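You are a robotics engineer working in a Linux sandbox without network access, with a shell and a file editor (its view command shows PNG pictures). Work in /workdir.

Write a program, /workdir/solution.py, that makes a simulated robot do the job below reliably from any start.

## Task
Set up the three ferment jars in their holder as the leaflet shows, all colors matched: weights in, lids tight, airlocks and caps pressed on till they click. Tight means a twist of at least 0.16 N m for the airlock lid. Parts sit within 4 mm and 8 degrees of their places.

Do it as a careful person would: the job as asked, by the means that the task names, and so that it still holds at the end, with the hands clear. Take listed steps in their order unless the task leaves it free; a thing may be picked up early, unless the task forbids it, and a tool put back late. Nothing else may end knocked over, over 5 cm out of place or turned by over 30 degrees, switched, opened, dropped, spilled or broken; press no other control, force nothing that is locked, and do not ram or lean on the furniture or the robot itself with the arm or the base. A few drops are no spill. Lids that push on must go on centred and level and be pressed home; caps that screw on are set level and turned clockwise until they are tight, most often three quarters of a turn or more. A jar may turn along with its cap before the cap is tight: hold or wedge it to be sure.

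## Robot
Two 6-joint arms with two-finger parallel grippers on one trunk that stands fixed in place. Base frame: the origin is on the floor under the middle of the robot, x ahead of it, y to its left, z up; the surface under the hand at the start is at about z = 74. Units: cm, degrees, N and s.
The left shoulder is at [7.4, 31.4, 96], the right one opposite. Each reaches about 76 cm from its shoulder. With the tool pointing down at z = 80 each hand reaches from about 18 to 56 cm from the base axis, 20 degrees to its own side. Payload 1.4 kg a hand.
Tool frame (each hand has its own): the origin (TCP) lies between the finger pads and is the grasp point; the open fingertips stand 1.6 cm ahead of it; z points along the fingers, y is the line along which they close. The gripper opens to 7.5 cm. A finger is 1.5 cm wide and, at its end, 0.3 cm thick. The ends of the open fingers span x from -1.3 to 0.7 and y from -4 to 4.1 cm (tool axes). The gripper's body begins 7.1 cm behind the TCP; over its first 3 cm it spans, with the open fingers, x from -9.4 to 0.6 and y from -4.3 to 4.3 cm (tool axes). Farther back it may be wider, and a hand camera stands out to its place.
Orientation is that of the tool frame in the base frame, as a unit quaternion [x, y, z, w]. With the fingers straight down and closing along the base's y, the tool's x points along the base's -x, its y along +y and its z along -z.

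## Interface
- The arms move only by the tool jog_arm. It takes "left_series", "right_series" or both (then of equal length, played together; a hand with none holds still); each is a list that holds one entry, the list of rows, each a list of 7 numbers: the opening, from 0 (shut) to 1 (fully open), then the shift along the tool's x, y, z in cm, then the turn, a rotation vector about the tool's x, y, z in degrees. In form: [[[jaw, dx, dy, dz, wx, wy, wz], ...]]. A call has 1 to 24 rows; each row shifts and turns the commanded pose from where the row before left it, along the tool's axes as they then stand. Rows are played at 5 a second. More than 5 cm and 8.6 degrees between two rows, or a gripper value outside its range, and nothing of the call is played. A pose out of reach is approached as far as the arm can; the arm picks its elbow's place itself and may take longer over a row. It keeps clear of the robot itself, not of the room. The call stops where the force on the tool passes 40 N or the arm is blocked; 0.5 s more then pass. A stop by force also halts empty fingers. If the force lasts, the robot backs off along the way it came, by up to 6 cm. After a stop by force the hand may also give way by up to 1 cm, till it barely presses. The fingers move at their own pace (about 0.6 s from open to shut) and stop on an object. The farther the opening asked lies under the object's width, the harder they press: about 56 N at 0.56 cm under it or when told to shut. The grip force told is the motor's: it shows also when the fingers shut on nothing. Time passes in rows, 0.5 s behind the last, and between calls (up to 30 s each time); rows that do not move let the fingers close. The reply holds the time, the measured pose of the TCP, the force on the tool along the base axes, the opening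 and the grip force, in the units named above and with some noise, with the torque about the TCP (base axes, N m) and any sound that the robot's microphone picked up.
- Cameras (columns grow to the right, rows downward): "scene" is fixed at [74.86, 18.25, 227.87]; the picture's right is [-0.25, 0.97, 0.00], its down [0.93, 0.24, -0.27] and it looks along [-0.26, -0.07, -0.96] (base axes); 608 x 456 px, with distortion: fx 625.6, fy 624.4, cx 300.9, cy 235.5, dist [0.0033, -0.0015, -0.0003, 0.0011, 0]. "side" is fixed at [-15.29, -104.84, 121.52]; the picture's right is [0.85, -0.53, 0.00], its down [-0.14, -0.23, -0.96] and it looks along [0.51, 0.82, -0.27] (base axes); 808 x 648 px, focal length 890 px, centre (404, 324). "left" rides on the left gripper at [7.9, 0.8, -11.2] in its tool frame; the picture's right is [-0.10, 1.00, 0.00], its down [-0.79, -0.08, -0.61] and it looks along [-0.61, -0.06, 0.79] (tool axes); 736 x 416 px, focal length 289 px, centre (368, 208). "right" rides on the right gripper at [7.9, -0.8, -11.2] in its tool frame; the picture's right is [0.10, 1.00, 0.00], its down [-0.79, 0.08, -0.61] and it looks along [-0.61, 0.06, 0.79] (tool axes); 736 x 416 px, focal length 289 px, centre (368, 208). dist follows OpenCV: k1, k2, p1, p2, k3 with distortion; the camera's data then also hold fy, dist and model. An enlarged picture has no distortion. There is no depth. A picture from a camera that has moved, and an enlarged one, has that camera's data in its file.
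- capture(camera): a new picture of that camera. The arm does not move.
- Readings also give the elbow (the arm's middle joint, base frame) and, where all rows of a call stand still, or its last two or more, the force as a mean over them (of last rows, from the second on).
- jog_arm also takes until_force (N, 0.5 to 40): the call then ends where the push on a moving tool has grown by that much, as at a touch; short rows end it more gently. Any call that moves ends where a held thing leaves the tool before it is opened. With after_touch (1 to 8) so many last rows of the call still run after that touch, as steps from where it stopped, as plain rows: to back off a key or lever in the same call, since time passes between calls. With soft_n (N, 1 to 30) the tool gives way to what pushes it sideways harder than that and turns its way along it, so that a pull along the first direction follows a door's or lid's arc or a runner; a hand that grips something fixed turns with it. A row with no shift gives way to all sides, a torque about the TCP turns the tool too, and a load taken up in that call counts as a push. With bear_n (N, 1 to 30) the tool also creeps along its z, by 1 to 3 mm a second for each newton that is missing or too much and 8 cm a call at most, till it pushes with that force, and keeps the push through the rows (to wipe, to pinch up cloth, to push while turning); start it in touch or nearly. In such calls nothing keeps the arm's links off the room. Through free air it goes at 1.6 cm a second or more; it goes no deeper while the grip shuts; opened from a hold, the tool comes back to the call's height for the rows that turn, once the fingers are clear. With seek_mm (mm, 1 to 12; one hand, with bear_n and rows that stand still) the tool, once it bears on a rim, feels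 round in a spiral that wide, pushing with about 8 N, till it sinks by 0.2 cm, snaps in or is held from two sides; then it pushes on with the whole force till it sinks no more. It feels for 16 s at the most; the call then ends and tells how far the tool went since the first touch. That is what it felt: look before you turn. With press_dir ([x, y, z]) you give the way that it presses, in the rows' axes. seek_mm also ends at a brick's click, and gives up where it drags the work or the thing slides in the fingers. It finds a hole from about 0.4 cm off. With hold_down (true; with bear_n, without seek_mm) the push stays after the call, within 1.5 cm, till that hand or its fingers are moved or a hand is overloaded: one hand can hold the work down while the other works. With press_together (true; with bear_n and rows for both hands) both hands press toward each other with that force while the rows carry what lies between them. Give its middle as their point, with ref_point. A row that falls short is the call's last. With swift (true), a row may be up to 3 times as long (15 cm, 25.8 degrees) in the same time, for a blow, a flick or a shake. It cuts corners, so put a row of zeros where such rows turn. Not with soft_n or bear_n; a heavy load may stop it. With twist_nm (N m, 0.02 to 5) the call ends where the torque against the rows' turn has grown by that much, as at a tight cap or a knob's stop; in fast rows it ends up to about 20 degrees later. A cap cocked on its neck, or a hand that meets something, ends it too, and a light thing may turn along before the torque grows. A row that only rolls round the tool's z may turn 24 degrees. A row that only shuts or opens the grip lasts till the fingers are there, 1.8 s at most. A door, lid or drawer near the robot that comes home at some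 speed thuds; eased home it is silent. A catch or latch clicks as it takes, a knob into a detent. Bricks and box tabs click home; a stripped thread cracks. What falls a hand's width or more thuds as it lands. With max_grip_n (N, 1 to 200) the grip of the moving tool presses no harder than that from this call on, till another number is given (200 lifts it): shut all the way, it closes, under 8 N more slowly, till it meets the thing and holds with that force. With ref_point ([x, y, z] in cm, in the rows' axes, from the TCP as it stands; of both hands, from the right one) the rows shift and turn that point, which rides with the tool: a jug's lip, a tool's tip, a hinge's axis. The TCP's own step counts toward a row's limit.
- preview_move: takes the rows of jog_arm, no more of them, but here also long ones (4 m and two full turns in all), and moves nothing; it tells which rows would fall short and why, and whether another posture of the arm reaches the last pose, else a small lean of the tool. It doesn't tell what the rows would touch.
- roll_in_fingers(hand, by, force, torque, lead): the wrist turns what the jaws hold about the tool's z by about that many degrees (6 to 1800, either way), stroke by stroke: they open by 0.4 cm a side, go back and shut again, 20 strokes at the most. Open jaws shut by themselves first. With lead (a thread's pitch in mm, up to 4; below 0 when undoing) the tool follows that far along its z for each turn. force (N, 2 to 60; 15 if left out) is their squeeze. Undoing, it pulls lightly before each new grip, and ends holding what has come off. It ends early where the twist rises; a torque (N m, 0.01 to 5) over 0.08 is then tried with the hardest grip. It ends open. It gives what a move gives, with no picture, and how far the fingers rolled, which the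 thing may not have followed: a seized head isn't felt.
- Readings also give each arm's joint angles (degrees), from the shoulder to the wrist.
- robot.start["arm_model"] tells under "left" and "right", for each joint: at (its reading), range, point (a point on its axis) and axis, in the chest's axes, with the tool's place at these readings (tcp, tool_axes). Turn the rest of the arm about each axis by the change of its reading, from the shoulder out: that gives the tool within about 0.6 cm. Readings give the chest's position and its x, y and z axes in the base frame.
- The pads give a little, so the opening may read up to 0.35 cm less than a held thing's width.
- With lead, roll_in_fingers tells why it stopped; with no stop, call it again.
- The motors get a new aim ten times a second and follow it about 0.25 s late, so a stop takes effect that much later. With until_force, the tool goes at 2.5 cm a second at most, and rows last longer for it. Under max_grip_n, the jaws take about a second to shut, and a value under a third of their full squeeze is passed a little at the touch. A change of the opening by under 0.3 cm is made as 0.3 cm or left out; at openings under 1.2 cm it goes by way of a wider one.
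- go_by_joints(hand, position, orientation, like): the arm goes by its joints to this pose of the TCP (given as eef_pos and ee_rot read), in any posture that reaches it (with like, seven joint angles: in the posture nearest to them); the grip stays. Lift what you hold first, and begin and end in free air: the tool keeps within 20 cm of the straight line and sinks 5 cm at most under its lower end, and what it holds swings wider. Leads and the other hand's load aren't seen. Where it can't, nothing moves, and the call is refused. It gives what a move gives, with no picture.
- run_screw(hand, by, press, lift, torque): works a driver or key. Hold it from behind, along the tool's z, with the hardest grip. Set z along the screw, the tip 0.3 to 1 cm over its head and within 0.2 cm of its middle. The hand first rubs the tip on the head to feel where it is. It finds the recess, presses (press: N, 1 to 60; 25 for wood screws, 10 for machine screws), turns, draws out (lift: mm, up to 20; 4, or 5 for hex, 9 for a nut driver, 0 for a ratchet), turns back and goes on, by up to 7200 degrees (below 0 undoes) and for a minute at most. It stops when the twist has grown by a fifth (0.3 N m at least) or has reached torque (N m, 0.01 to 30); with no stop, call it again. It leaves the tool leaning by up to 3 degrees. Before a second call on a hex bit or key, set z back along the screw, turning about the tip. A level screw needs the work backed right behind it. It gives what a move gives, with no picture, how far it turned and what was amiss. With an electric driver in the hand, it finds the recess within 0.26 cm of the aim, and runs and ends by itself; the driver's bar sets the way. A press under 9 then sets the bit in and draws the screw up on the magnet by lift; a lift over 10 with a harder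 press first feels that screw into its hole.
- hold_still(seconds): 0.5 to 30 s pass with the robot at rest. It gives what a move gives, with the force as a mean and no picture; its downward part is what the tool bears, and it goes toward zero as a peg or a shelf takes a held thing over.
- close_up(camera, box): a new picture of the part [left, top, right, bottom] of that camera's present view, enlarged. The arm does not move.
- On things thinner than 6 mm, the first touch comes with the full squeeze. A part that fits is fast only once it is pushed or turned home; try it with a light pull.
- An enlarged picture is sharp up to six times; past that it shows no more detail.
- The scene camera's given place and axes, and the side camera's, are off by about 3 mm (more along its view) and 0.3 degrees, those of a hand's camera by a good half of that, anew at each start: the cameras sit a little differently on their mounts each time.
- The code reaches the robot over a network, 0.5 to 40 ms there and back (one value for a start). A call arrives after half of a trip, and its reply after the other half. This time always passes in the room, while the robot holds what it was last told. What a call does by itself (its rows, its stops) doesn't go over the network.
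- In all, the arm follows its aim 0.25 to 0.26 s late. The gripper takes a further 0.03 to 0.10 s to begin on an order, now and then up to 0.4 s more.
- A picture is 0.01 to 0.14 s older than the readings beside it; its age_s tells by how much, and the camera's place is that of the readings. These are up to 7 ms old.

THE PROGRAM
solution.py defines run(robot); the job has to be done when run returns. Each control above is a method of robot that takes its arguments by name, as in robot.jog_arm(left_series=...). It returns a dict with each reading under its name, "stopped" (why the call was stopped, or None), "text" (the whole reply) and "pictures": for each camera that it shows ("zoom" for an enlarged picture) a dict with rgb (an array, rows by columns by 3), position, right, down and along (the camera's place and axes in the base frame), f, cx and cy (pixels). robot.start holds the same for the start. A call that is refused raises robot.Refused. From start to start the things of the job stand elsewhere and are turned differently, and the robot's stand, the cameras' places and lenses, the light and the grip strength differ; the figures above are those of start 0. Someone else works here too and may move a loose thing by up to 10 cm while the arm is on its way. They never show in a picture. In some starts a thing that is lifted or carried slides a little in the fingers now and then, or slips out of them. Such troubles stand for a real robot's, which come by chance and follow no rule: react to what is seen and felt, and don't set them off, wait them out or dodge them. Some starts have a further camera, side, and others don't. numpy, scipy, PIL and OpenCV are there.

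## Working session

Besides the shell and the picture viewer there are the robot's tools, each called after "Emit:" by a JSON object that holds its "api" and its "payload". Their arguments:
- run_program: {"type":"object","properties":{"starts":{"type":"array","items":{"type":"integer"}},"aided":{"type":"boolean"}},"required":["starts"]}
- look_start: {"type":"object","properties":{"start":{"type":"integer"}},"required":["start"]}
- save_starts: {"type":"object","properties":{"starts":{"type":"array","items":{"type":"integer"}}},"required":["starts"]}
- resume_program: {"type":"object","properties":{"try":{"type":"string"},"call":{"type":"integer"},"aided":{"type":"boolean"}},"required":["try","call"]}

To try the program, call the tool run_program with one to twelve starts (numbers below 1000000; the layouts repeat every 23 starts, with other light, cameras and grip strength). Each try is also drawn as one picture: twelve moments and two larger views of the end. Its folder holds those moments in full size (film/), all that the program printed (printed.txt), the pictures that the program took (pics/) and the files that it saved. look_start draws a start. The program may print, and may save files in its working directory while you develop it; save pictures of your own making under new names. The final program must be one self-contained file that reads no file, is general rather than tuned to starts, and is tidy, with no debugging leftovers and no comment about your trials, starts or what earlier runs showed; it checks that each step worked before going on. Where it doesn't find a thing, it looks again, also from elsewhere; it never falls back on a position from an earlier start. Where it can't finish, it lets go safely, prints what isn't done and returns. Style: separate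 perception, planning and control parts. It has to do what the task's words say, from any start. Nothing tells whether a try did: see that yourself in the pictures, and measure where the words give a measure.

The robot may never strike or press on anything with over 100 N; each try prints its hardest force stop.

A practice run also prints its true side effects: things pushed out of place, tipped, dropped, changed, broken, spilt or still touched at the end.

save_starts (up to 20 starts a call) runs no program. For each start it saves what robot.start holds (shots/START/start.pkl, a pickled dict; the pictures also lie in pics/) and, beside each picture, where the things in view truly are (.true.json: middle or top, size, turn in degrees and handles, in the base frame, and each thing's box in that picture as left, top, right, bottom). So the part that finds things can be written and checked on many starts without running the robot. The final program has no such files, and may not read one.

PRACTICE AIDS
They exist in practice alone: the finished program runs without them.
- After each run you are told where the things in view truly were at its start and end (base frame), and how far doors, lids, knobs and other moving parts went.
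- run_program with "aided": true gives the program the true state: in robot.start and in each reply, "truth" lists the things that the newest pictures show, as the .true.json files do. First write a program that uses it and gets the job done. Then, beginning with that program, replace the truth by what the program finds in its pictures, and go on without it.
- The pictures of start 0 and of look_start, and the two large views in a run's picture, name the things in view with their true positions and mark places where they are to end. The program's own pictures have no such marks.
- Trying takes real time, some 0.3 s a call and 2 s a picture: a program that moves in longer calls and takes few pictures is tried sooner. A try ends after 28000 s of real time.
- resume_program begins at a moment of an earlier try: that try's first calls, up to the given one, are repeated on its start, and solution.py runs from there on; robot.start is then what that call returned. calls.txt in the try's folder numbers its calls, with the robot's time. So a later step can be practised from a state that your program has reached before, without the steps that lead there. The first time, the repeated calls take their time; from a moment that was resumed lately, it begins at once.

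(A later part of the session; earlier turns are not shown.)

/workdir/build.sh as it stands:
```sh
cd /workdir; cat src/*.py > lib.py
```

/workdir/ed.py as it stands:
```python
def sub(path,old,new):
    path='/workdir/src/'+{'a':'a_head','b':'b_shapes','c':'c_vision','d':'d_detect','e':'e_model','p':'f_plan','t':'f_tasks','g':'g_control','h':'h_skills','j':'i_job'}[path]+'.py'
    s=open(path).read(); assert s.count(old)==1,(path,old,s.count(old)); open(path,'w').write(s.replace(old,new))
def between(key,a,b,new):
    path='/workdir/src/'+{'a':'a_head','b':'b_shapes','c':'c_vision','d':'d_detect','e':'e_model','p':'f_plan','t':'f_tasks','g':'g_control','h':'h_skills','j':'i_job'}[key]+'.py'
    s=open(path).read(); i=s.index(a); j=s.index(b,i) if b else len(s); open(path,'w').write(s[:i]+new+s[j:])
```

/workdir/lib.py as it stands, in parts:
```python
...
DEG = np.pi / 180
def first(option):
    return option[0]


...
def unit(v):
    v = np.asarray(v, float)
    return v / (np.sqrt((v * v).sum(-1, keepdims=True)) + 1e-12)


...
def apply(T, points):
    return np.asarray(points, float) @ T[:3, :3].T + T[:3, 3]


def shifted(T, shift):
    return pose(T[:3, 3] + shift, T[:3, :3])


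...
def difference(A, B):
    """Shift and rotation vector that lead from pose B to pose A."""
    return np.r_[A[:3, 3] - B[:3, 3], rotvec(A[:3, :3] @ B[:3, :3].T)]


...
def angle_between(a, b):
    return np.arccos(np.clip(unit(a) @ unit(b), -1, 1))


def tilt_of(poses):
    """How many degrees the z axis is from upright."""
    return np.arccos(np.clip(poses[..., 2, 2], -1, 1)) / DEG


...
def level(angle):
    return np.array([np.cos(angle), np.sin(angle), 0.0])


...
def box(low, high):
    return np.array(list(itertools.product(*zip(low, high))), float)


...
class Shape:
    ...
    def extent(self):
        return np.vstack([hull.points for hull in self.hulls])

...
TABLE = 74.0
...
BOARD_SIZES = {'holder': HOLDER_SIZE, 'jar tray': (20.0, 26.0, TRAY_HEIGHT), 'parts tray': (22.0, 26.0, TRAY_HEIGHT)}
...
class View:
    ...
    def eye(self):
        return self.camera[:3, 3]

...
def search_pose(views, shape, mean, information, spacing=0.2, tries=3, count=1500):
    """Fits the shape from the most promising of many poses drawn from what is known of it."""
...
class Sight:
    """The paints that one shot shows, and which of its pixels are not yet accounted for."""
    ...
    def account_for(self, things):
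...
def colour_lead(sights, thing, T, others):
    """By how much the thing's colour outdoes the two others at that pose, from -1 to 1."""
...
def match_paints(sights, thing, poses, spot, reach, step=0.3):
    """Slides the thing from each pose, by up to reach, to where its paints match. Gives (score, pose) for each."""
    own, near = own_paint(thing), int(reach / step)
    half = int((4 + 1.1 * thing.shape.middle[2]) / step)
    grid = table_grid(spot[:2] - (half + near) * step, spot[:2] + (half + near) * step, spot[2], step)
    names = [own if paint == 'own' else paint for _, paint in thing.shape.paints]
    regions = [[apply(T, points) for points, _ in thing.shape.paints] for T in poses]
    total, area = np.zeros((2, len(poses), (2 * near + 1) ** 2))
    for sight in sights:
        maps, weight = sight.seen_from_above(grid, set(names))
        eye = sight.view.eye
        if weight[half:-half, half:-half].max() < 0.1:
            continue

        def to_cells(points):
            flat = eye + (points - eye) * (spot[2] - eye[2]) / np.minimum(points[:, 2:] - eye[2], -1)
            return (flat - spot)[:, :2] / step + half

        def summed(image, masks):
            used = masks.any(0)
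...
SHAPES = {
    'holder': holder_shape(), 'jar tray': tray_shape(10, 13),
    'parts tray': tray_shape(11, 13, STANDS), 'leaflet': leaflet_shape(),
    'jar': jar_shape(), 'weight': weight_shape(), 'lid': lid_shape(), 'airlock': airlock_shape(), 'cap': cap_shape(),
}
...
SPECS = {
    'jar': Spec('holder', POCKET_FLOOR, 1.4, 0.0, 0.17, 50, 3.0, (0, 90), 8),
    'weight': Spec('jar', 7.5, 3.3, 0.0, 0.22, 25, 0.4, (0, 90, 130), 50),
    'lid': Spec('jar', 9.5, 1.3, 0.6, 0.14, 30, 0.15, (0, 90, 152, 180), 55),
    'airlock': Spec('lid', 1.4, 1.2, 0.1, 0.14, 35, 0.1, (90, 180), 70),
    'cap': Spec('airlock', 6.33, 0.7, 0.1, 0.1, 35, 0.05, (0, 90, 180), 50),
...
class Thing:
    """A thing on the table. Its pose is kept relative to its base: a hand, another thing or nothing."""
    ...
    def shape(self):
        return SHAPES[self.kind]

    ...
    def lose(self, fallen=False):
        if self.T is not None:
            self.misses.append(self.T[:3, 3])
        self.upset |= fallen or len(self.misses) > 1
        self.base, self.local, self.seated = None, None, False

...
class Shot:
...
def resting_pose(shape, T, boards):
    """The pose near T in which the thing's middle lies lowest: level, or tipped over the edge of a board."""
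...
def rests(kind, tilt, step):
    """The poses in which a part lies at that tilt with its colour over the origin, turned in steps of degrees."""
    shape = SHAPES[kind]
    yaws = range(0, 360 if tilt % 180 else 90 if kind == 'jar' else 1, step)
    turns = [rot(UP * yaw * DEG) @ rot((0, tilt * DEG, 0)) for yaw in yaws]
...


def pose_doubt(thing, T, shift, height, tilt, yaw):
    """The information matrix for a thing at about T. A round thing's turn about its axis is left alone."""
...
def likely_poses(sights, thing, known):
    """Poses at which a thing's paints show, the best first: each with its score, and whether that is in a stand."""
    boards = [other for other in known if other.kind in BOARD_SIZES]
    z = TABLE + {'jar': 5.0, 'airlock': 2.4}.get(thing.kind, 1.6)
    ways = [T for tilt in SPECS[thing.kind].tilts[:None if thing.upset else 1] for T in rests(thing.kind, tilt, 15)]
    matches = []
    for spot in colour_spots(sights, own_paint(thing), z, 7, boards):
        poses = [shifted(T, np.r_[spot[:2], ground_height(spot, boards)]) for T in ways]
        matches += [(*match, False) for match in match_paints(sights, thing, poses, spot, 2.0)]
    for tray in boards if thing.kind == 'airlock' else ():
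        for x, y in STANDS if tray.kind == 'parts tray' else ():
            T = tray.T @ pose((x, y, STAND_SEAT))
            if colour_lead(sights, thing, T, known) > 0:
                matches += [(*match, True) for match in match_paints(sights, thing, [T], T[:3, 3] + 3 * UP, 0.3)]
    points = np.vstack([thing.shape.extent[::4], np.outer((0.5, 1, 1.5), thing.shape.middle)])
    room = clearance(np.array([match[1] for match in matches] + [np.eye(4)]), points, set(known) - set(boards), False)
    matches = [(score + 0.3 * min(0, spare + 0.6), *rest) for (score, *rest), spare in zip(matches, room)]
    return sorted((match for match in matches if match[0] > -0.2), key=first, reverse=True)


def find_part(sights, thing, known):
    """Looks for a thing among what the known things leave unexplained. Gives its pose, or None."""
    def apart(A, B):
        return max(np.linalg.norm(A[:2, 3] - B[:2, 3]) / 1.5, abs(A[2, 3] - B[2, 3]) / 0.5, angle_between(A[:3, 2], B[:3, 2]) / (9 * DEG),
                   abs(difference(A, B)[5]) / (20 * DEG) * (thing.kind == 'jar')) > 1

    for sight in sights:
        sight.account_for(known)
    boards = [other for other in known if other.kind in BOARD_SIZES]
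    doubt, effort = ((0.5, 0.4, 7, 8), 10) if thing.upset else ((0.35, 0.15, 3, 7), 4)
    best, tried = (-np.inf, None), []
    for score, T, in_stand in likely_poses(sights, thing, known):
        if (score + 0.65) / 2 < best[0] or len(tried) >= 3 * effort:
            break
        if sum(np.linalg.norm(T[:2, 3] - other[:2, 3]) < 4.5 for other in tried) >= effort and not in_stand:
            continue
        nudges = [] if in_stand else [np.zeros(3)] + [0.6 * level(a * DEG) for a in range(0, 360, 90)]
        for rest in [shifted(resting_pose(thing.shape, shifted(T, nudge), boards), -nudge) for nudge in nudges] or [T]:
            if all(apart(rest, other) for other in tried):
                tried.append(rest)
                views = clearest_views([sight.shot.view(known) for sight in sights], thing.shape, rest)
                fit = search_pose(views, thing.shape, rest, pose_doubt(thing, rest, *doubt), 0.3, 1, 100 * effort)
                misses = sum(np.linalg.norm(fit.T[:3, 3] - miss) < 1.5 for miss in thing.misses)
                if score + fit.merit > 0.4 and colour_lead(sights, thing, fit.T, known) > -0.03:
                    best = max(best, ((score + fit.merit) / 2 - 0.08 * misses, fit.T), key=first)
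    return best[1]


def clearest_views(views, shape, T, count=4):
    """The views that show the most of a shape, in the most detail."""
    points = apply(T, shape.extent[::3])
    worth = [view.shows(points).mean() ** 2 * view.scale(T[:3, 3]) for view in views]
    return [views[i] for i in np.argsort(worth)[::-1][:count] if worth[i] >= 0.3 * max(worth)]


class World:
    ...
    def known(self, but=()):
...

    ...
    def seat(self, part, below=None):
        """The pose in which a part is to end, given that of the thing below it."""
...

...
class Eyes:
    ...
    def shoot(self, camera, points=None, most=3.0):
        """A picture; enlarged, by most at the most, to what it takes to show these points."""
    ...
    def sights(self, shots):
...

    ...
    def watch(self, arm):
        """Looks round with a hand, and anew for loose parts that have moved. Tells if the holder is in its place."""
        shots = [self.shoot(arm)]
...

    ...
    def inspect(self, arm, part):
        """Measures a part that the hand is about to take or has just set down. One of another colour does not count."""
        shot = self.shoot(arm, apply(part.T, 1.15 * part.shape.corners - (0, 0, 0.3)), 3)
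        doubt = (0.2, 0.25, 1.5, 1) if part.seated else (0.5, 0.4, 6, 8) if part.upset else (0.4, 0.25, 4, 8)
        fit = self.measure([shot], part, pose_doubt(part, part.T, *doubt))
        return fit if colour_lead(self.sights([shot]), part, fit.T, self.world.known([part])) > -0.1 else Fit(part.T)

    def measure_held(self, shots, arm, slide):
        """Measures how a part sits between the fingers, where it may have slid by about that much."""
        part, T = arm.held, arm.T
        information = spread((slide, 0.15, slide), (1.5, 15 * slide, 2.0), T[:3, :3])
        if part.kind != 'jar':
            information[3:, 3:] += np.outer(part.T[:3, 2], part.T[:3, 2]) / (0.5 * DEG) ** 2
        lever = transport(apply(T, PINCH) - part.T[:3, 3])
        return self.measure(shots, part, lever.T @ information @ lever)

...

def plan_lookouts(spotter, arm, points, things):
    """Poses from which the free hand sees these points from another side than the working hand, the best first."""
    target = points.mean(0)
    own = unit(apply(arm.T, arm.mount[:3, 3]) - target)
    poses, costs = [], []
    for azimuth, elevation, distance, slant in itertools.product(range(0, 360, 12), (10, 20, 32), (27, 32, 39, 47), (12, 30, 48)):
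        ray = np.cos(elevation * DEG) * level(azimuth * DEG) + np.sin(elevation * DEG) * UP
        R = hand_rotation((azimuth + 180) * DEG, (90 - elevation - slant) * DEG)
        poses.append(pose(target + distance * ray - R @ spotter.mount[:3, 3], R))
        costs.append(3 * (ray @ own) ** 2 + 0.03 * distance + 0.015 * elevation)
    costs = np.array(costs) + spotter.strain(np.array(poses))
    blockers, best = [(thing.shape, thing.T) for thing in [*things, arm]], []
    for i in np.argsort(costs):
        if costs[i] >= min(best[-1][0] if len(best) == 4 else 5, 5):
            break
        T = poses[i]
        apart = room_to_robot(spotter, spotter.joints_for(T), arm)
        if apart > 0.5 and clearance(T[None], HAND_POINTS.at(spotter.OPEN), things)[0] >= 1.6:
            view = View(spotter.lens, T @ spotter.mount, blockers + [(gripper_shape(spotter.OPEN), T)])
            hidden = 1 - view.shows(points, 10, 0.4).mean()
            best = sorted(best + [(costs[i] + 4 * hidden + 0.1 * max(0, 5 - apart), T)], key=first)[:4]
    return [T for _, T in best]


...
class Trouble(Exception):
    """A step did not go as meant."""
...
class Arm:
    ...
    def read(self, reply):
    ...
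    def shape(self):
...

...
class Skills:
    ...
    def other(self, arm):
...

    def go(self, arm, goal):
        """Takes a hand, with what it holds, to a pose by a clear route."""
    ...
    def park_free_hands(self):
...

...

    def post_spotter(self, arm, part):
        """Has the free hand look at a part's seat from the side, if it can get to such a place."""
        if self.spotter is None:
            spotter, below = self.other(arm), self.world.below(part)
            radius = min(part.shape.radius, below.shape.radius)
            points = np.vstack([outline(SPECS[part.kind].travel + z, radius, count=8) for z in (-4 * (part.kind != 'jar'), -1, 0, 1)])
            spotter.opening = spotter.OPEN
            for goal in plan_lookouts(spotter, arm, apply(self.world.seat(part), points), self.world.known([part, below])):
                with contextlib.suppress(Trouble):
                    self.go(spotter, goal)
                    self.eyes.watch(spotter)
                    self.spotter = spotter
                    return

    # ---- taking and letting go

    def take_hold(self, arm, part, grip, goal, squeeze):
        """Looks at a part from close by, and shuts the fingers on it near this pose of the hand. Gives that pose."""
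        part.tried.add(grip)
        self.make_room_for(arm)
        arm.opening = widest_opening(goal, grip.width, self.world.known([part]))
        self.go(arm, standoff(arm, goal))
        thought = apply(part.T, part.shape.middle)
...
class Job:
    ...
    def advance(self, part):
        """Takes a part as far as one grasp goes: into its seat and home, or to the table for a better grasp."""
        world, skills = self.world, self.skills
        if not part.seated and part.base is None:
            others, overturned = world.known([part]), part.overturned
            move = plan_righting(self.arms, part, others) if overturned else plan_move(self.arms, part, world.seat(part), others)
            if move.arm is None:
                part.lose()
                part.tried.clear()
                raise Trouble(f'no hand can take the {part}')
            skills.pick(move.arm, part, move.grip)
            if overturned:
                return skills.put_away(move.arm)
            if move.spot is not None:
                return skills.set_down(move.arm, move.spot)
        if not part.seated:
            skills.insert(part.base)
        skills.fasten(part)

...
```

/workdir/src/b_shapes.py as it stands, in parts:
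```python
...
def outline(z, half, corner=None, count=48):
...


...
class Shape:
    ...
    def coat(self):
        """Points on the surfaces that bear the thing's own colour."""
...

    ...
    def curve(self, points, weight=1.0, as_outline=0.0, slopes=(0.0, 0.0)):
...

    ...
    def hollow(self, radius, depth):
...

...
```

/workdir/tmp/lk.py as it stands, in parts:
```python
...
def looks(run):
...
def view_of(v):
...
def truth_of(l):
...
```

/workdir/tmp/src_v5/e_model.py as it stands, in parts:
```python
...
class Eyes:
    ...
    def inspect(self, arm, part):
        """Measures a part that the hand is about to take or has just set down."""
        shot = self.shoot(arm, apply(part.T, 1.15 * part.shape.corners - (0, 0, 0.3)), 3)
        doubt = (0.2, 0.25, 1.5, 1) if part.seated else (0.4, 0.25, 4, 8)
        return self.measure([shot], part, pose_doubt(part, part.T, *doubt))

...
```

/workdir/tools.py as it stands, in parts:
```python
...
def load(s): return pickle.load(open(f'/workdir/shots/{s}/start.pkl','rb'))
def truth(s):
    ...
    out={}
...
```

```bash
cd /workdir && python - <<'E'
from ed import sub, between
sub('b',"""    shape.hollow(2.64, 1.4)
    shape.curve(outline(1.4, 0.52))""","""    shape.hollow(2.63, 1.15)
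    shape.curve(outline(1.15, 0.51))""")
sub('b',"shape.hollow(1.68, 1.13)","shape.hollow(1.72, 1.1)")
E
sh build.sh; cat > tmp/mkset.py <<'E'
"""Single close views with the truth."""
from lk import *
import re
out=[]
for run in sorted(glob.glob('/workdir/runs/025_*'))+['/workdir/runs/024_start%d'%s for s in (110,113,116,119)]:
    run=os.path.basename(run)
    if not os.path.exists(f'/workdir/runs/{run}/looks.pkl'): continue
    holds=[(int(m[1]),m[2]) for m in re.finditer(r'\[(\d+) \d+s\] HOLD (\w+)',open(f'/workdir/runs/{run}/dev.txt').read())]
    seen=set()
    ck=sorted(glob.glob(f'/workdir/runs/{run}/ck_*.pkl'))
    for l in looks(run):
        t=truth_of(l); kind=l['members'][0][0]
        if l['tag']!='inspect' or not t or t['foot_top_z'][0]>75.3 or kind=='airlock': continue
        if np.linalg.norm(np.array(t['centre'])-apply(l['T'],SHAPES[kind].middle))>3: continue
        key=(kind,tuple(np.round(t['centre'])),round(t['tilt']/10))
        if key in seen: continue
        seen.add(key); colour=[c for n,c in holds if n<=l['call']][-1]
        out.append(dict(run=run,n=l['n'],kind=kind,colour=None if kind=='weight' else colour,view=l['views'][0],T=l['T'],tilt=t['tilt'],centre=t['centre']))
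pickle.dump(out,open('/workdir/tmp/set1.pkl','wb'))
import collections; print(collections.Counter((o['kind'],round(o['tilt']/10)*10) for o in out))
E
cd tmp && python mkset.py
```

```text
Counter({('jar', 0): 25, ('lid', 0): 23, ('weight', 0): 22, ('lid', 180): 19, ('cap', 0): 16, ('jar', 90): 9, ('lid', 90): 9, ('jar', 10): 3, ('weight', 20): 2, ('weight', 130): 2, ('cap', 180): 2, ('lid', 160): 1, ('cap', 170): 1, ('lid', 20): 1, ('cap', 20): 1, ('jar', 70): 1})
```

```bash
cd /workdir && cat > tmp/cls.py <<'E'
from lk import *
class FakeShot:
    hand=True
    def __init__(s,v): s.v=v; s.b=v.blockers
    def view(s,things=()): s.v.blockers=s.b; return s.v
def classes(sights,thing,spot,boards=(),known=()):
    views=[s.shot.view(known) for s in sights]; res={}
    for tilt in SPECS[thing.kind].tilts:
        poses=[shifted(T,np.r_[spot[:2],spot[3]]) for T in rests(thing.kind,tilt,15)]
        ms=sorted(match_paints(sights,thing,poses,spot[:3],2.4),key=first,reverse=True)[:2]
        rows=[]
        for score,T in ms:
            fit=search_pose(views,thing.shape,T,pose_doubt(thing,T,0.4,0.4,4,8),0.2,3,1500)
            rows.append((fit.length*(fit.merit-0.3),score,fit.score,fit.merit,fit.length,tilt_of(fit.T)))
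        res[tilt]=max(rows)
    return res
if __name__=='__main__':
    data=pickle.load(open('set1.pkl','rb')); out=[]
    for o in data[int(sys.argv[1])::2]:
        v=view_of(o['view']); sight=Sight(FakeShot(v),np.ones(3)); thing=Thing(o['kind'],o['colour'],o['T']); thing.upset=True
        c=apply(o['T'],thing.shape.coat.mean(0)); ground=apply(o['T'],thing.shape.extent)[:,2].min(); ground=74 if ground<74.4 else 74.8
        spot=np.r_[c[:2],TABLE+{'jar':5.0}.get(o['kind'],1.6),ground]
        res=classes([sight],thing,spot); out.append((o['run'],o['n'],o['kind'],o['tilt'],res))
    pickle.dump(out,open(f'cls{sys.argv[1]}.pkl','wb'))
E
cat > tmp/clsr.py <<'E'
import pickle,numpy as np
out=pickle.load(open('cls0.pkl','rb'))+pickle.load(open('cls1.pkl','rb'))
for run,n,kind,tilt,res in sorted(out,key=lambda o:(o[2],o[3])):
    true=min(res,key=lambda t:abs(t-tilt)); oth=max((t for t in res if t!=true),key=lambda t:res[t][0])
    m=res[true][0]-res[oth][0]
    if m<3: print(run[4:],n,kind,tilt,'margin %.1f'%m,' | '.join('%d: e%.1f p%.2f s%.2f L%.0f t%.0f'%(t,res[t][0],res[t][1],res[t][2],res[t][4],res[t][5]) for t in (true,oth)))
print(len(out))
E
cd tmp; export OMP_NUM_THREADS=1 OPENBLAS_NUM_THREADS=1; time (python cls.py 0 & python cls.py 1; wait); python clsr.py
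```

```text
start130 5 cap 0 margin -1.2 0: e-3.0 p0.00 s0.09 L13 t2 | 90: e-1.8 p0.00 s0.09 L8 t91
start136 5 cap 0 margin -0.2 0: e-2.9 p0.00 s0.14 L14 t4 | 90: e-2.7 p0.00 s0.18 L19 t90
start140 6 cap 0 margin 1.6 0: e-1.3 p0.00 s0.25 L14 t2 | 90: e-3.0 p0.00 s0.22 L28 t89
start110 314 cap 0 margin -4.7 0: e-1.7 p0.00 s0.20 L14 t3 | 90: e3.0 p0.00 s0.47 L19 t97
start116 340 cap 0 margin -0.2 0: e2.0 p0.13 s0.54 L9 t2 | 180: e2.2 p0.12 s0.45 L16 t178
start132 5 cap 0 margin -1.3 0: e-2.7 p0.00 s0.14 L13 t1 | 90: e-1.4 p0.00 s0.14 L8 t91
start133 5 cap 0 margin -0.2 0: e-2.0 p0.00 s0.20 L13 t6 | 90: e-1.7 p0.00 s0.13 L9 t90
start139 5 cap 0 margin -5.4 0: e-2.4 p0.00 s0.16 L14 t3 | 90: e3.0 p0.00 s0.51 L17 t80
start110 276 cap 0 margin -0.7 0: e-2.9 p0.00 s0.13 L14 t2 | 90: e-2.2 p0.00 s0.18 L16 t89
start110 335 cap 0 margin 0.2 0: e-2.8 p0.00 s0.09 L11 t1 | 180: e-3.0 p0.00 s0.19 L17 t176
start116 318 cap 0 margin 1.8 0: e-3.0 p0.00 s0.11 L15 t2 | 90: e-4.8 p0.00 s0.11 L24 t89
start116 359 cap 0 margin -4.6 0: e-2.6 p0.00 s0.15 L13 t1 | 90: e2.0 p0.00 s0.45 L17 t80
start141 5 cap 18 margin 0.4 0: e-0.5 p0.39 s0.27 L11 t3 | 180: e-0.9 p0.40 s0.26 L22 t176
start138 27 cap 171 margin 0.0 180: e-0.0 p0.00 s0.00 L0 t180 | 0: e-0.0 p0.00 s0.00 L0 t0
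start138 24 cap 180 margin -1.0 180: e-0.0 p0.02 s0.00 L0 t180 | 90: e1.0 p-0.01 s0.40 L11 t89
start138 55 cap 180 margin 2.0 180: e4.4 p0.23 s0.56 L18 t179 | 0: e2.4 p0.20 s0.52 L12 t3
start134 12 jar 0 margin 1.8 0: e-5.4 p0.00 s0.22 L60 t5 | 90: e-7.2 p0.00 s0.23 L56 t100
start136 1 jar 0 margin -2.2 0: e-6.3 p0.00 s0.31 L68 t11 | 90: e-4.1 p0.00 s0.28 L51 t91
start113 1 jar 0 margin 2.3 0: e-1.2 p0.38 s0.27 L32 t5 | 90: e-3.5 p0.51 s0.22 L36 t88
start116 48 jar 0 margin 1.4 0: e-3.9 p0.23 s0.24 L50 t2 | 90: e-5.3 p0.30 s0.22 L51 t93
start131 1 jar 0 margin -2.0 0: e-14.1 p0.00 s0.13 L51 t7 | 90: e-12.1 p0.00 s0.10 L49 t91
start141 1 jar 0 margin -3.2 0: e-10.1 p0.00 s0.16 L54 t8 | 90: e-6.9 p0.00 s0.13 L35 t90
start116 25 jar 0 margin -2.0 0: e-7.1 p0.42 s0.22 L62 t6 | 90: e-5.0 p0.49 s0.24 L69 t86
start130 1 jar 13 margin 0.6 0: e-4.8 p0.48 s0.25 L45 t11 | 90: e-5.3 p0.58 s0.24 L62 t83
start119 54 jar 74 margin 0.6 90: e-6.9 p0.56 s0.22 L65 t92 | 0: e-7.5 p0.48 s0.17 L48 t4
start136 9 jar 90 margin 0.1 90: e-9.0 p0.39 s0.21 L63 t89 | 0: e-9.2 p0.21 s0.21 L66 t7
start139 11 jar 90 margin -2.0 90: e-5.1 p0.47 s0.22 L46 t88 | 0: e-3.1 p0.39 s0.26 L45 t10
start133 9 jar 90 margin -9.9 90: e-6.9 p0.52 s0.22 L61 t92 | 0: e3.0 p0.39 s0.40 L59 t10
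start137 9 jar 90 margin -4.3 90: e-10.0 p0.54 s0.15 L64 t93 | 0: e-5.7 p0.47 s0.30 L61 t10
start139 8 jar 90 margin -0.6 90: e-1.4 p0.41 s0.29 L48 t86 | 0: e-0.8 p0.30 s0.36 L54 t16
start141 11 jar 90 margin -9.8 90: e-13.1 p0.48 s0.16 L62 t88 | 0: e-3.3 p0.48 s0.26 L65 t6
start132 3 lid 0 margin -1.7 0: e-3.2 p0.00 s0.19 L23 t11 | 90: e-1.5 p0.00 s0.26 L23 t88
start134 3 lid 0 margin -1.1 0: e-4.7 p0.00 s0.20 L30 t6 | 90: e-3.7 p0.00 s0.20 L35 t87
start139 3 lid 0 margin 1.6 0: e-2.5 p0.00 s0.27 L25 t4 | 180: e-4.1 p0.00 s0.24 L42 t175
start141 3 lid 0 margin -1.4 0: e-1.7 p0.00 s0.26 L22 t5 | 90: e-0.3 p0.00 s0.31 L14 t90
start110 180 lid 0 margin 1.1 0: e-5.0 p0.00 s0.12 L26 t6 | 90: e-6.0 p0.00 s0.22 L44 t94
start113 113 lid 0 margin 0.5 0: e-2.1 p0.00 s0.27 L23 t6 | 180: e-2.6 p0.00 s0.27 L31 t175
start116 131 lid 0 margin 2.0 0: e3.1 p0.10 s0.48 L19 t2 | 152: e1.0 p0.10 s0.36 L21 t150
start116 186 lid 0 margin -1.2 0: e-2.7 p0.00 s0.26 L25 t3 | 90: e-1.5 p0.00 s0.26 L37 t92
start136 3 lid 0 margin 0.7 0: e-4.9 p0.00 s0.18 L26 t6 | 152: e-5.5 p0.00 s0.20 L47 t153
start140 4 lid 0 margin -0.2 0: e-3.5 p0.00 s0.22 L25 t3 | 90: e-3.3 p0.00 s0.23 L36 t91
start113 198 lid 0 margin 2.3 0: e2.1 p0.08 s0.40 L24 t2 | 180: e-0.3 p0.07 s0.32 L39 t179
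start116 160 lid 0 margin 1.1 0: e-5.3 p0.00 s0.10 L21 t1 | 90: e-6.4 p0.00 s0.10 L29 t86
start130 16 lid 163 margin -3.5 152: e3.8 p0.47 s0.43 L32 t156 | 180: e7.4 p0.46 s0.52 L34 t177
start130 19 lid 180 margin -0.1 180: e4.0 p0.21 s0.60 L14 t178 | 0: e4.0 p0.21 s0.70 L10 t1
start134 16 lid 180 margin 1.4 180: e3.8 p0.15 s0.45 L38 t178 | 0: e2.4 p0.15 s0.40 L24 t1
start140 10 lid 180 margin 2.8 180: e6.3 p0.04 s0.48 L35 t179 | 0: e3.6 p0.03 s0.46 L24 t2
start130 31 lid 180 margin 0.8 180: e3.4 p0.13 s0.55 L14 t177 | 0: e2.7 p0.05 s0.63 L9 t3
start141 16 lid 180 margin -3.3 180: e-2.4 p-0.04 s0.28 L32 t168 | 152: e1.0 p0.04 s0.35 L23 t156
start132 29 weight 0 margin -1.5 0: e-4.6 p0.20 s0.11 L21 t2 | 130: e-3.1 p0.22 s0.11 L17 t129
start133 7 weight 0 margin -1.6 0: e-4.7 p0.00 s0.15 L22 t2 | 90: e-3.1 p0.00 s0.15 L17 t90
start137 7 weight 0 margin -1.9 0: e-4.9 p0.00 s0.12 L22 t3 | 130: e-3.1 p0.00 s0.16 L18 t127
start110 77 weight 0 margin -2.7 0: e-4.3 p0.00 s0.20 L24 t0 | 90: e-1.6 p0.01 s0.22 L18 t93
start113 73 weight 0 margin -0.6 0: e-4.5 p0.00 s0.05 L17 t1 | 130: e-3.9 p0.00 s0.05 L14 t129
start130 7 weight 0 margin -2.0 0: e-6.1 p0.00 s0.07 L21 t1 | 130: e-4.0 p0.00 s0.08 L16 t131
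start136 7 weight 0 margin -2.0 0: e-6.2 p0.00 s0.02 L22 t0 | 90: e-4.2 p0.00 s0.06 L17 t89
start140 8 weight 0 margin -1.8 0: e-5.7 p0.00 s0.09 L21 t2 | 90: e-3.9 p0.00 s0.11 L18 t89
start110 95 weight 0 margin -2.3 0: e-6.3 p0.00 s0.02 L22 t1 | 130: e-4.0 p0.00 s0.03 L14 t129
start113 93 weight 0 margin -3.3 0: e-7.8 p0.00 s0.04 L26 t1 | 130: e-4.5 p0.00 s0.03 L16 t129
start116 77 weight 0 margin -1.0 0: e-5.5 p0.00 s0.03 L20 t3 | 130: e-4.5 p0.00 s0.06 L16 t129
start116 113 weight 0 margin -4.6 0: e-6.1 p0.00 s0.07 L24 t2 | 90: e-1.4 p0.00 s0.24 L18 t96
start134 7 weight 18 margin 0.1 0: e-3.2 p0.39 s0.15 L20 t7 | 90: e-3.3 p0.34 s0.11 L17 t90
start132 7 weight 22 margin 0.5 0: e-3.0 p0.40 s0.14 L18 t1 | 130: e-3.5 p0.36 s0.09 L16 t130
start140 30 weight 129 margin 0.6 130: e-2.9 p-0.00 s0.16 L19 t131 | 0: e-3.5 p-0.01 s0.16 L20 t2
137
real	1m51.404s
user	3m23.318s
sys	0m1.668s
```

```bash
cd /workdir && python - <<'E'
from ed import sub, between
between('e',"def find_part(sights, thing, known):","def clearest_views(",'''def apart(kind, A, B):
    """Whether two poses of a part differ by so much that each needs a fit of its own."""
    return max(np.linalg.norm(A[:2, 3] - B[:2, 3]) / 1.5, abs(A[2, 3] - B[2, 3]) / 0.5, angle_between(A[:3, 2], B[:3, 2]) / (9 * DEG),
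               abs(difference(A, B)[5]) / (20 * DEG) * (kind == 'jar')) > 1


def rests_near(shape, T, known):
    """How a thing would come to rest at T, and how it would if the edge of a board were a little elsewhere."""
    boards = [other for other in known if other.kind in BOARD_SIZES]
    nudges = [np.zeros(3)] + [0.6 * level(a * DEG) for a in range(0, 360, 90)]
    return [shifted(resting_pose(shape, shifted(T, nudge), boards), -nudge) for nudge in nudges]


def find_part(sights, thing, known):
    """Looks for a thing among what the known things leave unexplained. Gives its pose, or None."""
    doubt, effort = ((0.5, 0.4, 7, 8), 10) if thing.upset else ((0.35, 0.15, 3, 7), 4)
    best, tried = (-np.inf, None), []
    for score, T, in_stand in likely_poses(sights, thing, known):
        if (score + 0.65) / 2 < best[0] or len(tried) >= 3 * effort:
            break
        if sum(np.linalg.norm(T[:2, 3] - other[:2, 3]) < 4.5 for other in tried) >= effort and not in_stand:
            continue
        for rest in [T] if in_stand else rests_near(thing.shape, T, known):
            if all(apart(thing.kind, rest, other) for other in tried):
                tried.append(rest)
                views = clearest_views([sight.shot.view(known) for sight in sights], thing.shape, rest)
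                fit = search_pose(views, thing.shape, rest, pose_doubt(thing, rest, *doubt), 0.3, 1, 100 * effort)
                misses = sum(np.linalg.norm(fit.T[:3, 3] - miss) < 1.5 for miss in thing.misses)
                if score + fit.merit > 0.4 and colour_lead(sights, thing, fit.T, known) > -0.03:
                    best = max(best, ((score + fit.merit) / 2 - 0.08 * misses, fit.T), key=first)
    return best[1]


def tell_pose(sights, thing, known):
    """Compares, in close-ups, all the ways in which a thing may lie. Gives the pose that explains the most edges, or None."""
    starts, tried, best = [], [], (0.0, None)
    for _, T, in_stand in likely_poses(sights, thing, known):
        rivals = [other for other in starts if abs(tilt_of(other) - tilt_of(T)) < 1]
        if len(rivals) < 4 and all(apart(thing.kind, T, other) for other in rivals):
            starts.append(T)
            for rest in [T] if in_stand else rests_near(thing.shape, T, known):
                tried += [rest] * all(apart(thing.kind, rest, other) for other in tried)
    views = [sight.shot.view(known) for sight in sights]
    for T in tried:
        joint = search_pose(views, thing.shape, T, pose_doubt(thing, T, 0.5, 0.3, 5, 8), 0.3, 2, 1200)
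        fits = [search_pose([view], thing.shape, joint.T, pose_doubt(thing, joint.T, 0.15, 0.15, 1.5, 2), 0.3, 1, 200) for view in views]
        evidence = sum(fit.length * (fit.merit - 0.004 * joint.surprise - 0.25) for fit in fits)
        if colour_lead(sights, thing, joint.T, known) > -0.03:
            best = max(best, (evidence, joint.T), key=first)
    return best[1]


''')
sub('e','''    boards = [other for other in known if other.kind in BOARD_SIZES]
    z = TABLE''','''    for sight in sights:
        sight.account_for(known)
    boards = [other for other in known if other.kind in BOARD_SIZES]
    z = TABLE''')
sub('e','''        self.upset |= fallen or len(self.misses) > 1
''','''            self.upset |= self.overturned
        self.upset |= fallen or len(self.misses) > 1
''')
sub('e','''    def measure_held(self, shots''','''    def examine(self, shots, part):
        """Settles from close-ups how a part lies that may have fallen any way."""
        T = tell_pose(self.sights(shots), part, self.world.known([part]))
        if T is None:
            part.lose()
        else:
            part.T, part.upset = T, False

    def measure_held(self, shots''')
sub('e',"(0.2, 0.25, 1.5, 1) if part.seated else (0.5, 0.4, 6, 8) if part.upset else (0.4, 0.25, 4, 8)","(0.2, 0.25, 1.5, 1) if part.seated else (0.4, 0.25, 4, 8)")
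sub('t','''def plan_lookouts(spotter, arm, points, things):
    """Poses from which the free hand sees these points from another side than the working hand, the best first."""
    target = points.mean(0)
    own = unit(apply(arm.T, arm.mount[:3, 3]) - target)
''','''def plan_lookouts(spotter, arm, points, things, eye, elevations):
    """Poses from which a free hand sees these points past the other arm, and from another side than eye; the best first."""
    target = points.mean(0)
    own = unit(eye - target)
''')
sub('t',"range(0, 360, 12), (10, 20, 32),","range(0, 360, 12), elevations,")
between('h','''    def post_spotter(self''','''    # ---- taking and letting go''','''    def look_out(self, arm, points, things, eye, elevations):
        """Takes a free hand to where it sees these points from another side than eye. Tells if it got there."""
        arm.opening = arm.OPEN
        for goal in plan_lookouts(arm, self.other(arm), points, things, eye, elevations):
            with contextlib.suppress(Trouble):
                self.go(arm, goal)
                self.eyes.watch(arm)
                return True
        return False

    def post_spotter(self, arm, part):
        """Has the free hand look at a part's seat from the side, if it can get to such a place."""
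        if self.spotter is None:
            below = self.world.below(part)
            radius = min(part.shape.radius, below.shape.radius)
            points = np.vstack([outline(SPECS[part.kind].travel + z, radius, count=8) for z in (-4 * (part.kind != 'jar'), -1, 0, 1)])
            if self.look_out(self.other(arm), apply(self.world.seat(part), points), self.world.known([part, below]),
                             apply(arm.T, arm.mount[:3, 3]), (10, 20, 32)):
                self.spotter = self.other(arm)

    def examine(self, part):
        """Looks from above and from two sides at a part that may lie any way."""
        points, middle = apply(part.T, part.shape.extent[::5]), apply(part.T, part.shape.middle)
        around = middle + (0.6 * part.shape.reach + 1) * box((-1, -1, -1), (1, 1, 1))
        near, far = sorted(self.arms, key=lambda arm: np.linalg.norm(middle - arm.chain.points[0]))
        self.park_free_hands()
        shots = [self.eyes.shoot(self.eyes.scene, around, 6)]
        for arm in (near, far, near):
            if len(shots) < 3 and self.look_out(arm, points, self.world.known([part]), shots[-1].view().eye, (40, 52)):
                shots.append(self.eyes.shoot(arm, around, 6))
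        self.eyes.examine(shots, part)

''')
sub('j','''        world, skills = self.world, self.skills
''','''        world, skills = self.world, self.skills
        if part.upset and part.base is None:
            skills.examine(part)
            if part.local is None:
                raise Trouble(f'the {part} is not where it seemed to be')
''')
E
sh build.sh; grep -n "upset" lib.py; cat tmp/fake2.py; sed -n 1,80p tmp/fake.py
```

```text
893:        self.upset = False      # it has fallen or could not be found, so that it may lie any way
919:            self.upset |= self.overturned
920:        self.upset |= fallen or len(self.misses) > 1
1072:    ways = [T for tilt in SPECS[thing.kind].tilts[:None if thing.upset else 1] for T in rests(thing.kind, tilt, 15)]
1103:    doubt, effort = ((0.5, 0.4, 7, 8), 10) if thing.upset else ((0.35, 0.15, 3, 7), 4)
1332:            thing.upset = True
1365:            part.T, part.upset = T, False
2585:        if part.upset and part.base is None:
"""Dry run of righting on the kinematic stand-in."""
import sys; A=sys.argv[1:]; sys.argv=sys.argv[:1]
exec(open('/workdir/tmp/fake.py').read())
lib.colour_lead=lambda *a:1
for s in A:
    R=Fake(); job=R.job=Job(R); w=job.world
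    for t,P in zip(w.things,pickle.load(open(f'/workdir/tmp/world{s}.pkl','rb'))): t.T=P
    def lower(arm,goal,f=job.skills.lower): f(arm,goal); arm.line(goal); return 0
    job.skills.lower=lower
    rng=np.random.default_rng(int(s.rstrip('t')))
    def lose(self,fallen=False):
        t=tilt_of(self.T); sp=SPECS[self.kind]; end=0 if t<sp.tipping else min(sp.tilts[1:],key=lambda o:abs(o-t))
        self.T=shifted(min(rests(self.kind,end,5),key=lambda T:angle_between(T[:3,2],self.T[:3,2])),np.r_[self.T[:2,3],TABLE])
    Thing.lose=lose
    for kind,tilt in (('jar',90),('jar',90),('lid',180),('lid',152),('cap',180),('weight',130)):
        part=w.parts[kind][1]; keep=part.T; part.tried.clear(); t0=time.time()
        places,_=free_places(w.known([part])); ways=rests(kind,tilt,15)
        part.T=shifted(ways[rng.integers(len(ways))],places[rng.integers(len(places))]+(rng.uniform(0,6),0,0)); out=[f'{kind} {tilt} at {part.T[:2,3].round()} axis {part.T[:2,2].round(1)}']
        for _ in range(5):
            if not part.overturned: break
            try: job.advance(part); out.append('%.0f@%s'%(tilt_of(part.T),part.T[:2,3].round()))
            except Trouble as t:
                out.append(str(t))
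                for a in job.arms:
                    if a.held: job.skills.release(a)
        print(s,*out,'%.0fs'%(time.time()-t0),flush=True); part.T=keep
"""Dry run on a kinematic stand-in with perfect perception: finds crashes in the control flow."""
import sys,pickle; sys.path.insert(0,'/workdir')
import lib
from lib import *
start=pickle.load(open('/workdir/shots/0/start.pkl','rb'))
class Fake:
    def __init__(s): s.start=start; s.job=None; s.n=0; s.tw=0; s.rows=0; s.calls=0; s.pics=0
    def reply(s,**k):
        r=dict(start); r.update(stopped=None,heard=None); r.update(k)
        for a in s.job.arms:
            q=a.aim-a.give(UP*a.load)
            q=q-np.clip(q-a.motors,-0.8*a.FRICTION+a.PLAY,0.8*a.FRICTION-a.PLAY)
            if k.get('stopped'): q=a.motors
            T=a.chain.forward(q); j=np.zeros(7); j[a.chain.real]=q/DEG
            r[a.name+'_joint angles']=j; r[a.name+'_eef_pos']=T[:3,3]; r[a.name+'_ee_rot']=Rotation.from_matrix(T[:3,:3]).as_quat()
            w=a.opening
            if w==0:
                f=sys._getframe(2)
                while f and 'grip' not in f.f_locals: f=f.f_back
                w=(f.f_locals['grip'] if f else a.grip).width
            r[a.name+'_width']=w
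        return r
    def jog_arm(s,**k):
        s.calls+=1
        for n in('left','right'):
            for row in k.get(n+'_series',[[]])[0]:
                s.rows+=1; assert np.isfinite(row).all() and np.linalg.norm(row[1:4])<5 and np.linalg.norm(row[4:])<8.6,row
        if 'twist_nm' in k:
            s.tw+=1
            if s.tw%8 in(5,6,7,0): return s.reply(stopped='the torque grew')
        return s.reply(heard='snap' if sys._getframe(2).f_code.co_name=='push' else None)
    def capture(s,camera,box=None):
        s.pics+=1; p=dict(start['pictures'][camera])
        for a in s.job.arms:
            if a.name==camera:
                C=a.chain.forward(a.motors)@a.mount; p.update(position=C[:3,3],right=C[:3,0],down=C[:3,1],along=C[:3,2])
        return dict(pictures={camera:p,'zoom':p})
    close_up=capture
lib.search_pose=lambda views,shape,mean,*a,**k: Fit(mean,np.eye(6),.6,50,0)
Eyes.forget_moved=lambda s,x: []
_pr=lib.plan_route
def pr(arm,other,goal,points,things):
    r=_pr(arm,other,goal,points,things)
    if r is None:
        f=sys._getframe(2); print('  NOROUTE',arm.name,f.f_code.co_name,f.f_locals.get('part'),np.round(arm.q/DEG),np.round(arm.joints_for(goal)/DEG))
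    return r
_ps=Skills.post_spotter
def ps(self,arm,part):
    _ps(self,arm,part)
    if not self.spotter: print('  NOSPOTTER',part)
Skills.post_spotter=ps
lib.plan_route=pr
_pt=lib.plan_turn
def pt(*a):
    h=_pt(*a); print('  turn',h.arm.name,h.grip.tilt,round(h.arc/DEG),'J3 %.0f'%(h.arm.joints_for(h.T)[2]/DEG),end=';'); return h
lib.plan_turn=pt
import time
for s in sys.argv[1:]:
    t0=time.time()
    R=Fake(); job=R.job=Job(R)
    def mk(shots):
        for t,P in zip(job.world.things,pickle.load(open(f'/workdir/tmp/world{s}.pkl','rb'))):
            if t.local is None: t.T=P
    job.eyes.make_out=mk
    def lower(arm,goal,f=job.skills.lower): f(arm,goal); arm.line(goal); return 0
    job.skills.lower=lower
    try: job.work()
    except Trouble as t: print('give up',t)
    job.finish(); print(s,R.calls,'calls',R.rows,'rows',R.pics,'pics','sim %.0f s'%(R.calls*.5+R.rows*.2),'cpu %.0f'%(time.time()-t0),flush=True)
```

```bash
cd /workdir && python - <<'E'
from ed import sub
sub('e',"part.base, part.seated, part.fitted = self.holder, True, fitted","part.base, part.seated, part.fitted, part.upset = self.holder, True, fitted, False")
E
sh build.sh; for s in 130 131 132 133 134 136 137 138 139 140 141; do echo == $s; ./L 025_start$s | grep -E "UPSET|PRINT|spot tilt|after|ODD"; done
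```

```text
== 130
[27 57s] UPSET purple jar tilt 47 [32.53 43.74 76.07]
[42 100s] UPSET orange lid tilt 117 [29. 28.15 82.41]
[44 115s] ODD jog_arm {'the left forearm leant on something, up to 4 N': ''}
[58 149s] UPSET green cap tilt 116 [28.19 46.43 82.65]
[83 206s] UPSET weight tilt 108 [30.73 42.12 81.46]
[86 220s] PRINT upset the left arm was held up
[95 249s] ODD jog_arm {'heard': 'thud'}
[112 283s] spot tilt 1 hand 60
[122 323s] after purple jar est-true [4.8 -3.41 2.91] tilt 1/90
[134 353s] spot tilt 93 hand 40
[144 375s] after orange lid 
[184 478s] PRINT orange lid the fingers stay 1.4 cm from their place on the orange lid
[207 525s] spot tilt 92 hand 48
[217 549s] after orange lid 
[255 648s] spot tilt 91 hand 44
[265 672s] after orange lid est-true [-1.2 -0.46 -0.3] tilt 90/90
[266 679s] PRINT Not done: green jar, purple jar, orange jar, weight, weight, weight, green lid, purple lid, orange lid, green airlock, purple airlock, orange airlock, green cap, purple cap,
== 131
[30 49s] UPSET orange jar tilt 45 [32.69 43.7 75.99]
[44 88s] UPSET green lid tilt 117 [29. -28.01 82.58]
[60 132s] UPSET purple cap tilt 128 [28.99 28.43 82.8]
[62 142s] ODD jog_arm {'the left forearm leant on something, up to 7 N': ''}
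[75 179s] UPSET weight tilt 109 [30.53 42.33 81.51]
[78 192s] PRINT upset the left arm was held up
[107 255s] PRINT green lid the fingers stay 0.8 cm from their place on the green lid
[130 296s] spot tilt 91 hand 44
[139 314s] after green lid est-true [0.46 0.06 0.2] tilt 90/90
[153 347s] spot tilt 9 hand 36
[162 365s] after green lid est-true [0.14 -0. 0.02] tilt 0/0
[164 365s] spot tilt 1 hand 44
[175 395s] after weight 
[195 445s] PRINT Not done: green jar, purple jar, orange jar, weight, weight, weight, green lid, purple lid, orange lid, green airlock, purple airlock, orange airlock, green cap, purple cap,
== 132
[29 47s] UPSET green jar tilt 45 [32.56 44.03 76.28]
[45 90s] UPSET purple lid tilt 117 [29. 28.22 82.64]
[47 100s] ODD jog_arm {'the left forearm leant on something, up to 7 N': ''}
[62 135s] UPSET orange cap tilt 116 [29. 31.75 82.66]
[63 142s] ODD jog_arm {'the left forearm leant on something, up to 11 N': ''}
[64 144s] ODD jog_arm {'the left forearm leant on something, up to 11 N': ''}
[65 146s] ODD jog_arm {'the left forearm leant on something, up to 5 N': ''}
[66 148s] ODD jog_arm {'the left forearm leant on something, up to 4 N': ''}
[77 174s] UPSET weight tilt 109 [27.38 17.21 81.43]
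[113 289s] spot tilt 91 hand 44
[122 308s] after purple lid 
[155 395s] spot tilt 90 hand 36
[164 415s] after purple lid est-true [0. 0.06 -0.09] tilt 89/90
[178 450s] spot tilt 43 hand 40
[187 471s] after purple lid est-true [-0.06 0.03 -0.13] tilt 1/0
[203 509s] spot tilt 49 hand 48
[212 529s] after weight 
[234 588s] PRINT weight the weight is not where it was
[235 596s] PRINT Not done: green jar, purple jar, orange jar, weight, weight, weight, green lid, purple lid, orange lid, green airlock, purple airlock, orange airlock, green cap, purple cap,
== 133
[27 71s] UPSET purple jar tilt 45 [32.52 43.77 76.]
[42 121s] UPSET orange lid tilt 118 [29. -28.07 82.47]
[59 167s] UPSET green cap tilt 116 [28.99 28.32 82.68]
[61 178s] ODD jog_arm {'the left forearm leant on something, up to 5 N': ''}
[74 210s] UPSET weight tilt 109 [27.44 42.72 81.6]
[107 323s] spot tilt 1 hand 48
[117 348s] after purple jar est-true [0.37 0.11 -0.15] tilt 1/0
[130 381s] spot tilt 89 hand 56
[140 404s] after orange lid 
[170 488s] spot tilt 89 hand 36
[180 513s] after orange lid est-true [0.6 0.1 -0.16] tilt 90/90
[191 544s] spot tilt 32 hand 28
[201 572s] after orange lid est-true [0.69 0.11 0.13] tilt 2/0
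[202 580s] PRINT Not done: green jar, purple jar, orange jar, weight, weight, weight, green lid, purple lid, orange lid, green airlock, purple airlock, orange airlock, green cap, purple cap,
== 134
[27 75s] UPSET orange jar tilt 47 [37.81 43.41 76.34]
[42 124s] UPSET green lid tilt 117 [34.01 -28.11 82.5]
[60 172s] UPSET purple cap tilt 122 [28.15 18.53 82.66]
[78 216s] UPSET weight tilt 109 [32.39 42.75 81.53]
[110 324s] spot tilt 3 hand 56
[120 348s] after orange jar est-true [1.07 -0.11 0.09] tilt 1/0
[132 378s] spot tilt 90 hand 44
[141 398s] after green lid 
[169 473s] spot tilt 90 hand 40
[178 492s] after green lid est-true [0.79 -0.34 -0.03] tilt 90/90
[189 520s] spot tilt 17 hand 36
[199 544s] after green lid est-true [0.77 -0.5 0.03] tilt 0/0
[206 559s] PRINT weight the weight needs another grasp
[216 583s] spot tilt 90 hand 56
[225 603s] after weight 
[226 610s] PRINT Not done: green jar, purple jar, orange jar, weight, weight, weight, green lid, purple lid, orange lid, green airlock, purple airlock, orange airlock, green cap, purple cap,
== 136
[29 45s] UPSET purple jar tilt 45 [30.26 8.54 75.99]
[44 84s] UPSET orange lid tilt 117 [34. -28.05 82.5]
[59 122s] UPSET green cap tilt 117 [34. -28.11 82.45]
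[73 161s] UPSET weight tilt 109 [33.99 31.8 81.47]
[99 256s] PRINT purple jar the purple jar is not where it was
[130 349s] spot tilt 1 hand 56
[140 374s] after purple jar est-true [-1.22 -0.51 -0.08] tilt 1/0
[162 424s] spot tilt 90 hand 48
[171 442s] after orange lid 
[206 539s] spot tilt 89 hand 32
[216 562s] after orange lid est-true [-1.2 -0.51 -0.23] tilt 88/90
[217 568s] PRINT Not done: green jar, purple jar, orange jar, weight, weight, weight, green lid, purple lid, orange lid, green airlock, purple airlock, orange airlock, green cap, purple cap,
== 137
[30 62s] UPSET orange jar tilt 47 [37.7 43.51 76.06]
[44 99s] UPSET green lid tilt 117 [28.99 -28.15 82.57]
[57 139s] UPSET purple cap tilt 117 [29. -28.17 82.55]
[71 176s] UPSET weight tilt 109 [27.38 42.81 81.32]
[103 286s] spot tilt 1 hand 44
[107 292s] PRINT orange jar the orange jar has turned in the fingers
[108 329s] spot tilt 1 hand 16
[117 347s] after orange jar est-true [-0.79 -0.35 -0.01] tilt 0/0
[141 405s] spot tilt 91 hand 36
[150 425s] after green lid 
[184 514s] spot tilt 91 hand 40
[193 535s] after green lid 
[225 624s] spot tilt 90 hand 48
[234 643s] after green lid est-true [-0.52 0.01 -0.07] tilt 87/90
[235 651s] PRINT Not done: green jar, purple jar, orange jar, weight, weight, weight, green lid, purple lid, orange lid, green airlock, purple airlock, orange airlock, green cap, purple cap,
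== 138
[29 77s] UPSET green jar tilt 44 [32.61 43.78 75.98]
[45 126s] UPSET purple lid tilt 117 [29.01 31.79 82.62]
[46 133s] ODD jog_arm {'the left forearm leant on something, up to 10 N': ''}
[47 135s] ODD jog_arm {'the left forearm leant on something, up to 10 N': ''}
[48 137s] ODD jog_arm {'the left forearm leant on something, up to 4 N': ''}
[49 139s] ODD jog_arm {'the left forearm leant on something, up to 4 N': ''}
[59 162s] UPSET orange cap tilt 117 [28.99 31.68 82.49]
[60 169s] ODD jog_arm {'the left forearm leant on something, up to 10 N': ''}
[61 170s] ODD jog_arm {'the left forearm leant on something, up to 9 N': ''}
[73 200s] UPSET weight tilt 109 [30.48 42.43 81.47]
[75 208s] PRINT upset the left arm was held up
[85 246s] ODD jog_arm {'heard': 'thud'}
[103 285s] PRINT green jar the fingers stay 0.8 cm from their place on the green jar
[122 333s] spot tilt 6 hand 44
[131 354s] after green jar 
[150 401s] PRINT green jar no hand can take the green jar
[189 512s] spot tilt 44 hand 36
[199 544s] after orange cap 
[255 692s] PRINT orange cap not found: orange cap
[255 692s] PRINT Not done: green jar, purple jar, orange jar, weight, weight, weight, green lid, purple lid, orange lid, green airlock, purple airlock, orange airlock, green cap, purple cap,
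== 139
[29 60s] UPSET purple jar tilt 46 [37.48 38.91 76.31]
[44 101s] UPSET orange lid tilt 117 [33.99 -32. 82.64]
[59 148s] UPSET green cap tilt 117 [29. 28.14 82.62]
[61 158s] ODD jog_arm {'the left forearm leant on something, up to 14 N': ''}
[62 160s] ODD jog_arm {'the left forearm leant on something, up to 13 N': ''}
[62 160s] PRINT upset the left arm was held up
[69 174s] PRINT upset the weight needs another grasp
[84 222s] spot tilt 89 hand 8
[93 243s] after purple jar est-true [0.09 -0.28 -0.23] tilt 89/90
[104 271s] spot tilt 1 hand 44
[113 295s] after purple jar est-true [-0.3 -0.37 0.15] tilt 2/0
[116 304s] PRINT Not done: green jar, purple jar, orange jar, weight, weight, weight, green lid, purple lid, orange lid, green airlock, purple airlock, orange airlock, green cap, purple cap,
== 140
[28 64s] UPSET orange jar tilt 44 [37.42 39.08 76.37]
[45 91s] UPSET green lid tilt 117 [33.99 -31.95 82.53]
[59 114s] UPSET purple cap tilt 116 [34. -31.77 82.36]
[73 140s] UPSET weight tilt 109 [32.35 12.2 81.54]
[119 215s] spot tilt 92 hand 28
[128 227s] after green lid est-true [-0.6 -0.59 0.07] tilt 88/90
[141 245s] spot tilt 43 hand 40
[150 255s] after green lid 
[180 302s] spot tilt 92 hand 36
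[190 317s] after green lid 
[220 364s] spot tilt 90 hand 44
[229 377s] after green lid est-true [-0.7 -0.58 -0.04] tilt 91/90
[241 392s] spot tilt 39 hand 36
[251 406s] after weight 
[274 445s] PRINT weight the weight is not where it was
[298 488s] PRINT weight the weight is not where it was
[318 517s] PRINT Not done: green jar, purple jar, orange jar, weight, weight, weight, green lid, purple lid, orange lid, green airlock, purple airlock, orange airlock, green cap, purple cap,
== 141
[29 60s] UPSET green jar tilt 45 [32.7 43.7 75.99]
[44 102s] UPSET purple lid tilt 121 [28.07 13.42 82.41]
[46 112s] ODD jog_arm {'the left forearm leant on something, up to 8 N': ''}
[47 114s] ODD jog_arm {'the left forearm leant on something, up to 8 N': ''}
[48 115s] ODD jog_arm {'the left forearm leant on something, up to 6 N': ''}
[49 118s] ODD jog_arm {'the left forearm leant on something, up to 5 N': ''}
[59 145s] UPSET orange cap tilt 117 [29. -26.7 82.29]
[60 152s] ODD jog_arm {'the right forearm leant on something, up to 7 N': ''}
[61 153s] ODD jog_arm {'the right forearm leant on something, up to 8 N': ''}
[62 156s] ODD jog_arm {'the right forearm leant on something, up to 4 N': ''}
[75 190s] UPSET weight tilt 109 [27.38 17.19 81.47]
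[107 290s] spot tilt 1 hand 52
[110 297s] PRINT green jar the green jar has turned in the fingers
[111 305s] spot tilt 2 hand 32
[120 324s] after green jar est-true [-0.11 0.2 0.15] tilt 2/0
[133 358s] spot tilt 89 hand 36
[143 382s] after purple lid 
[175 462s] spot tilt 91 hand 52
[185 489s] after purple lid 
[206 534s] PRINT Not done: green jar, purple jar, orange jar, weight, weight, weight, green lid, purple lid, orange lid, green airlock, purple airlock, orange airlock, green cap, purple cap,
```

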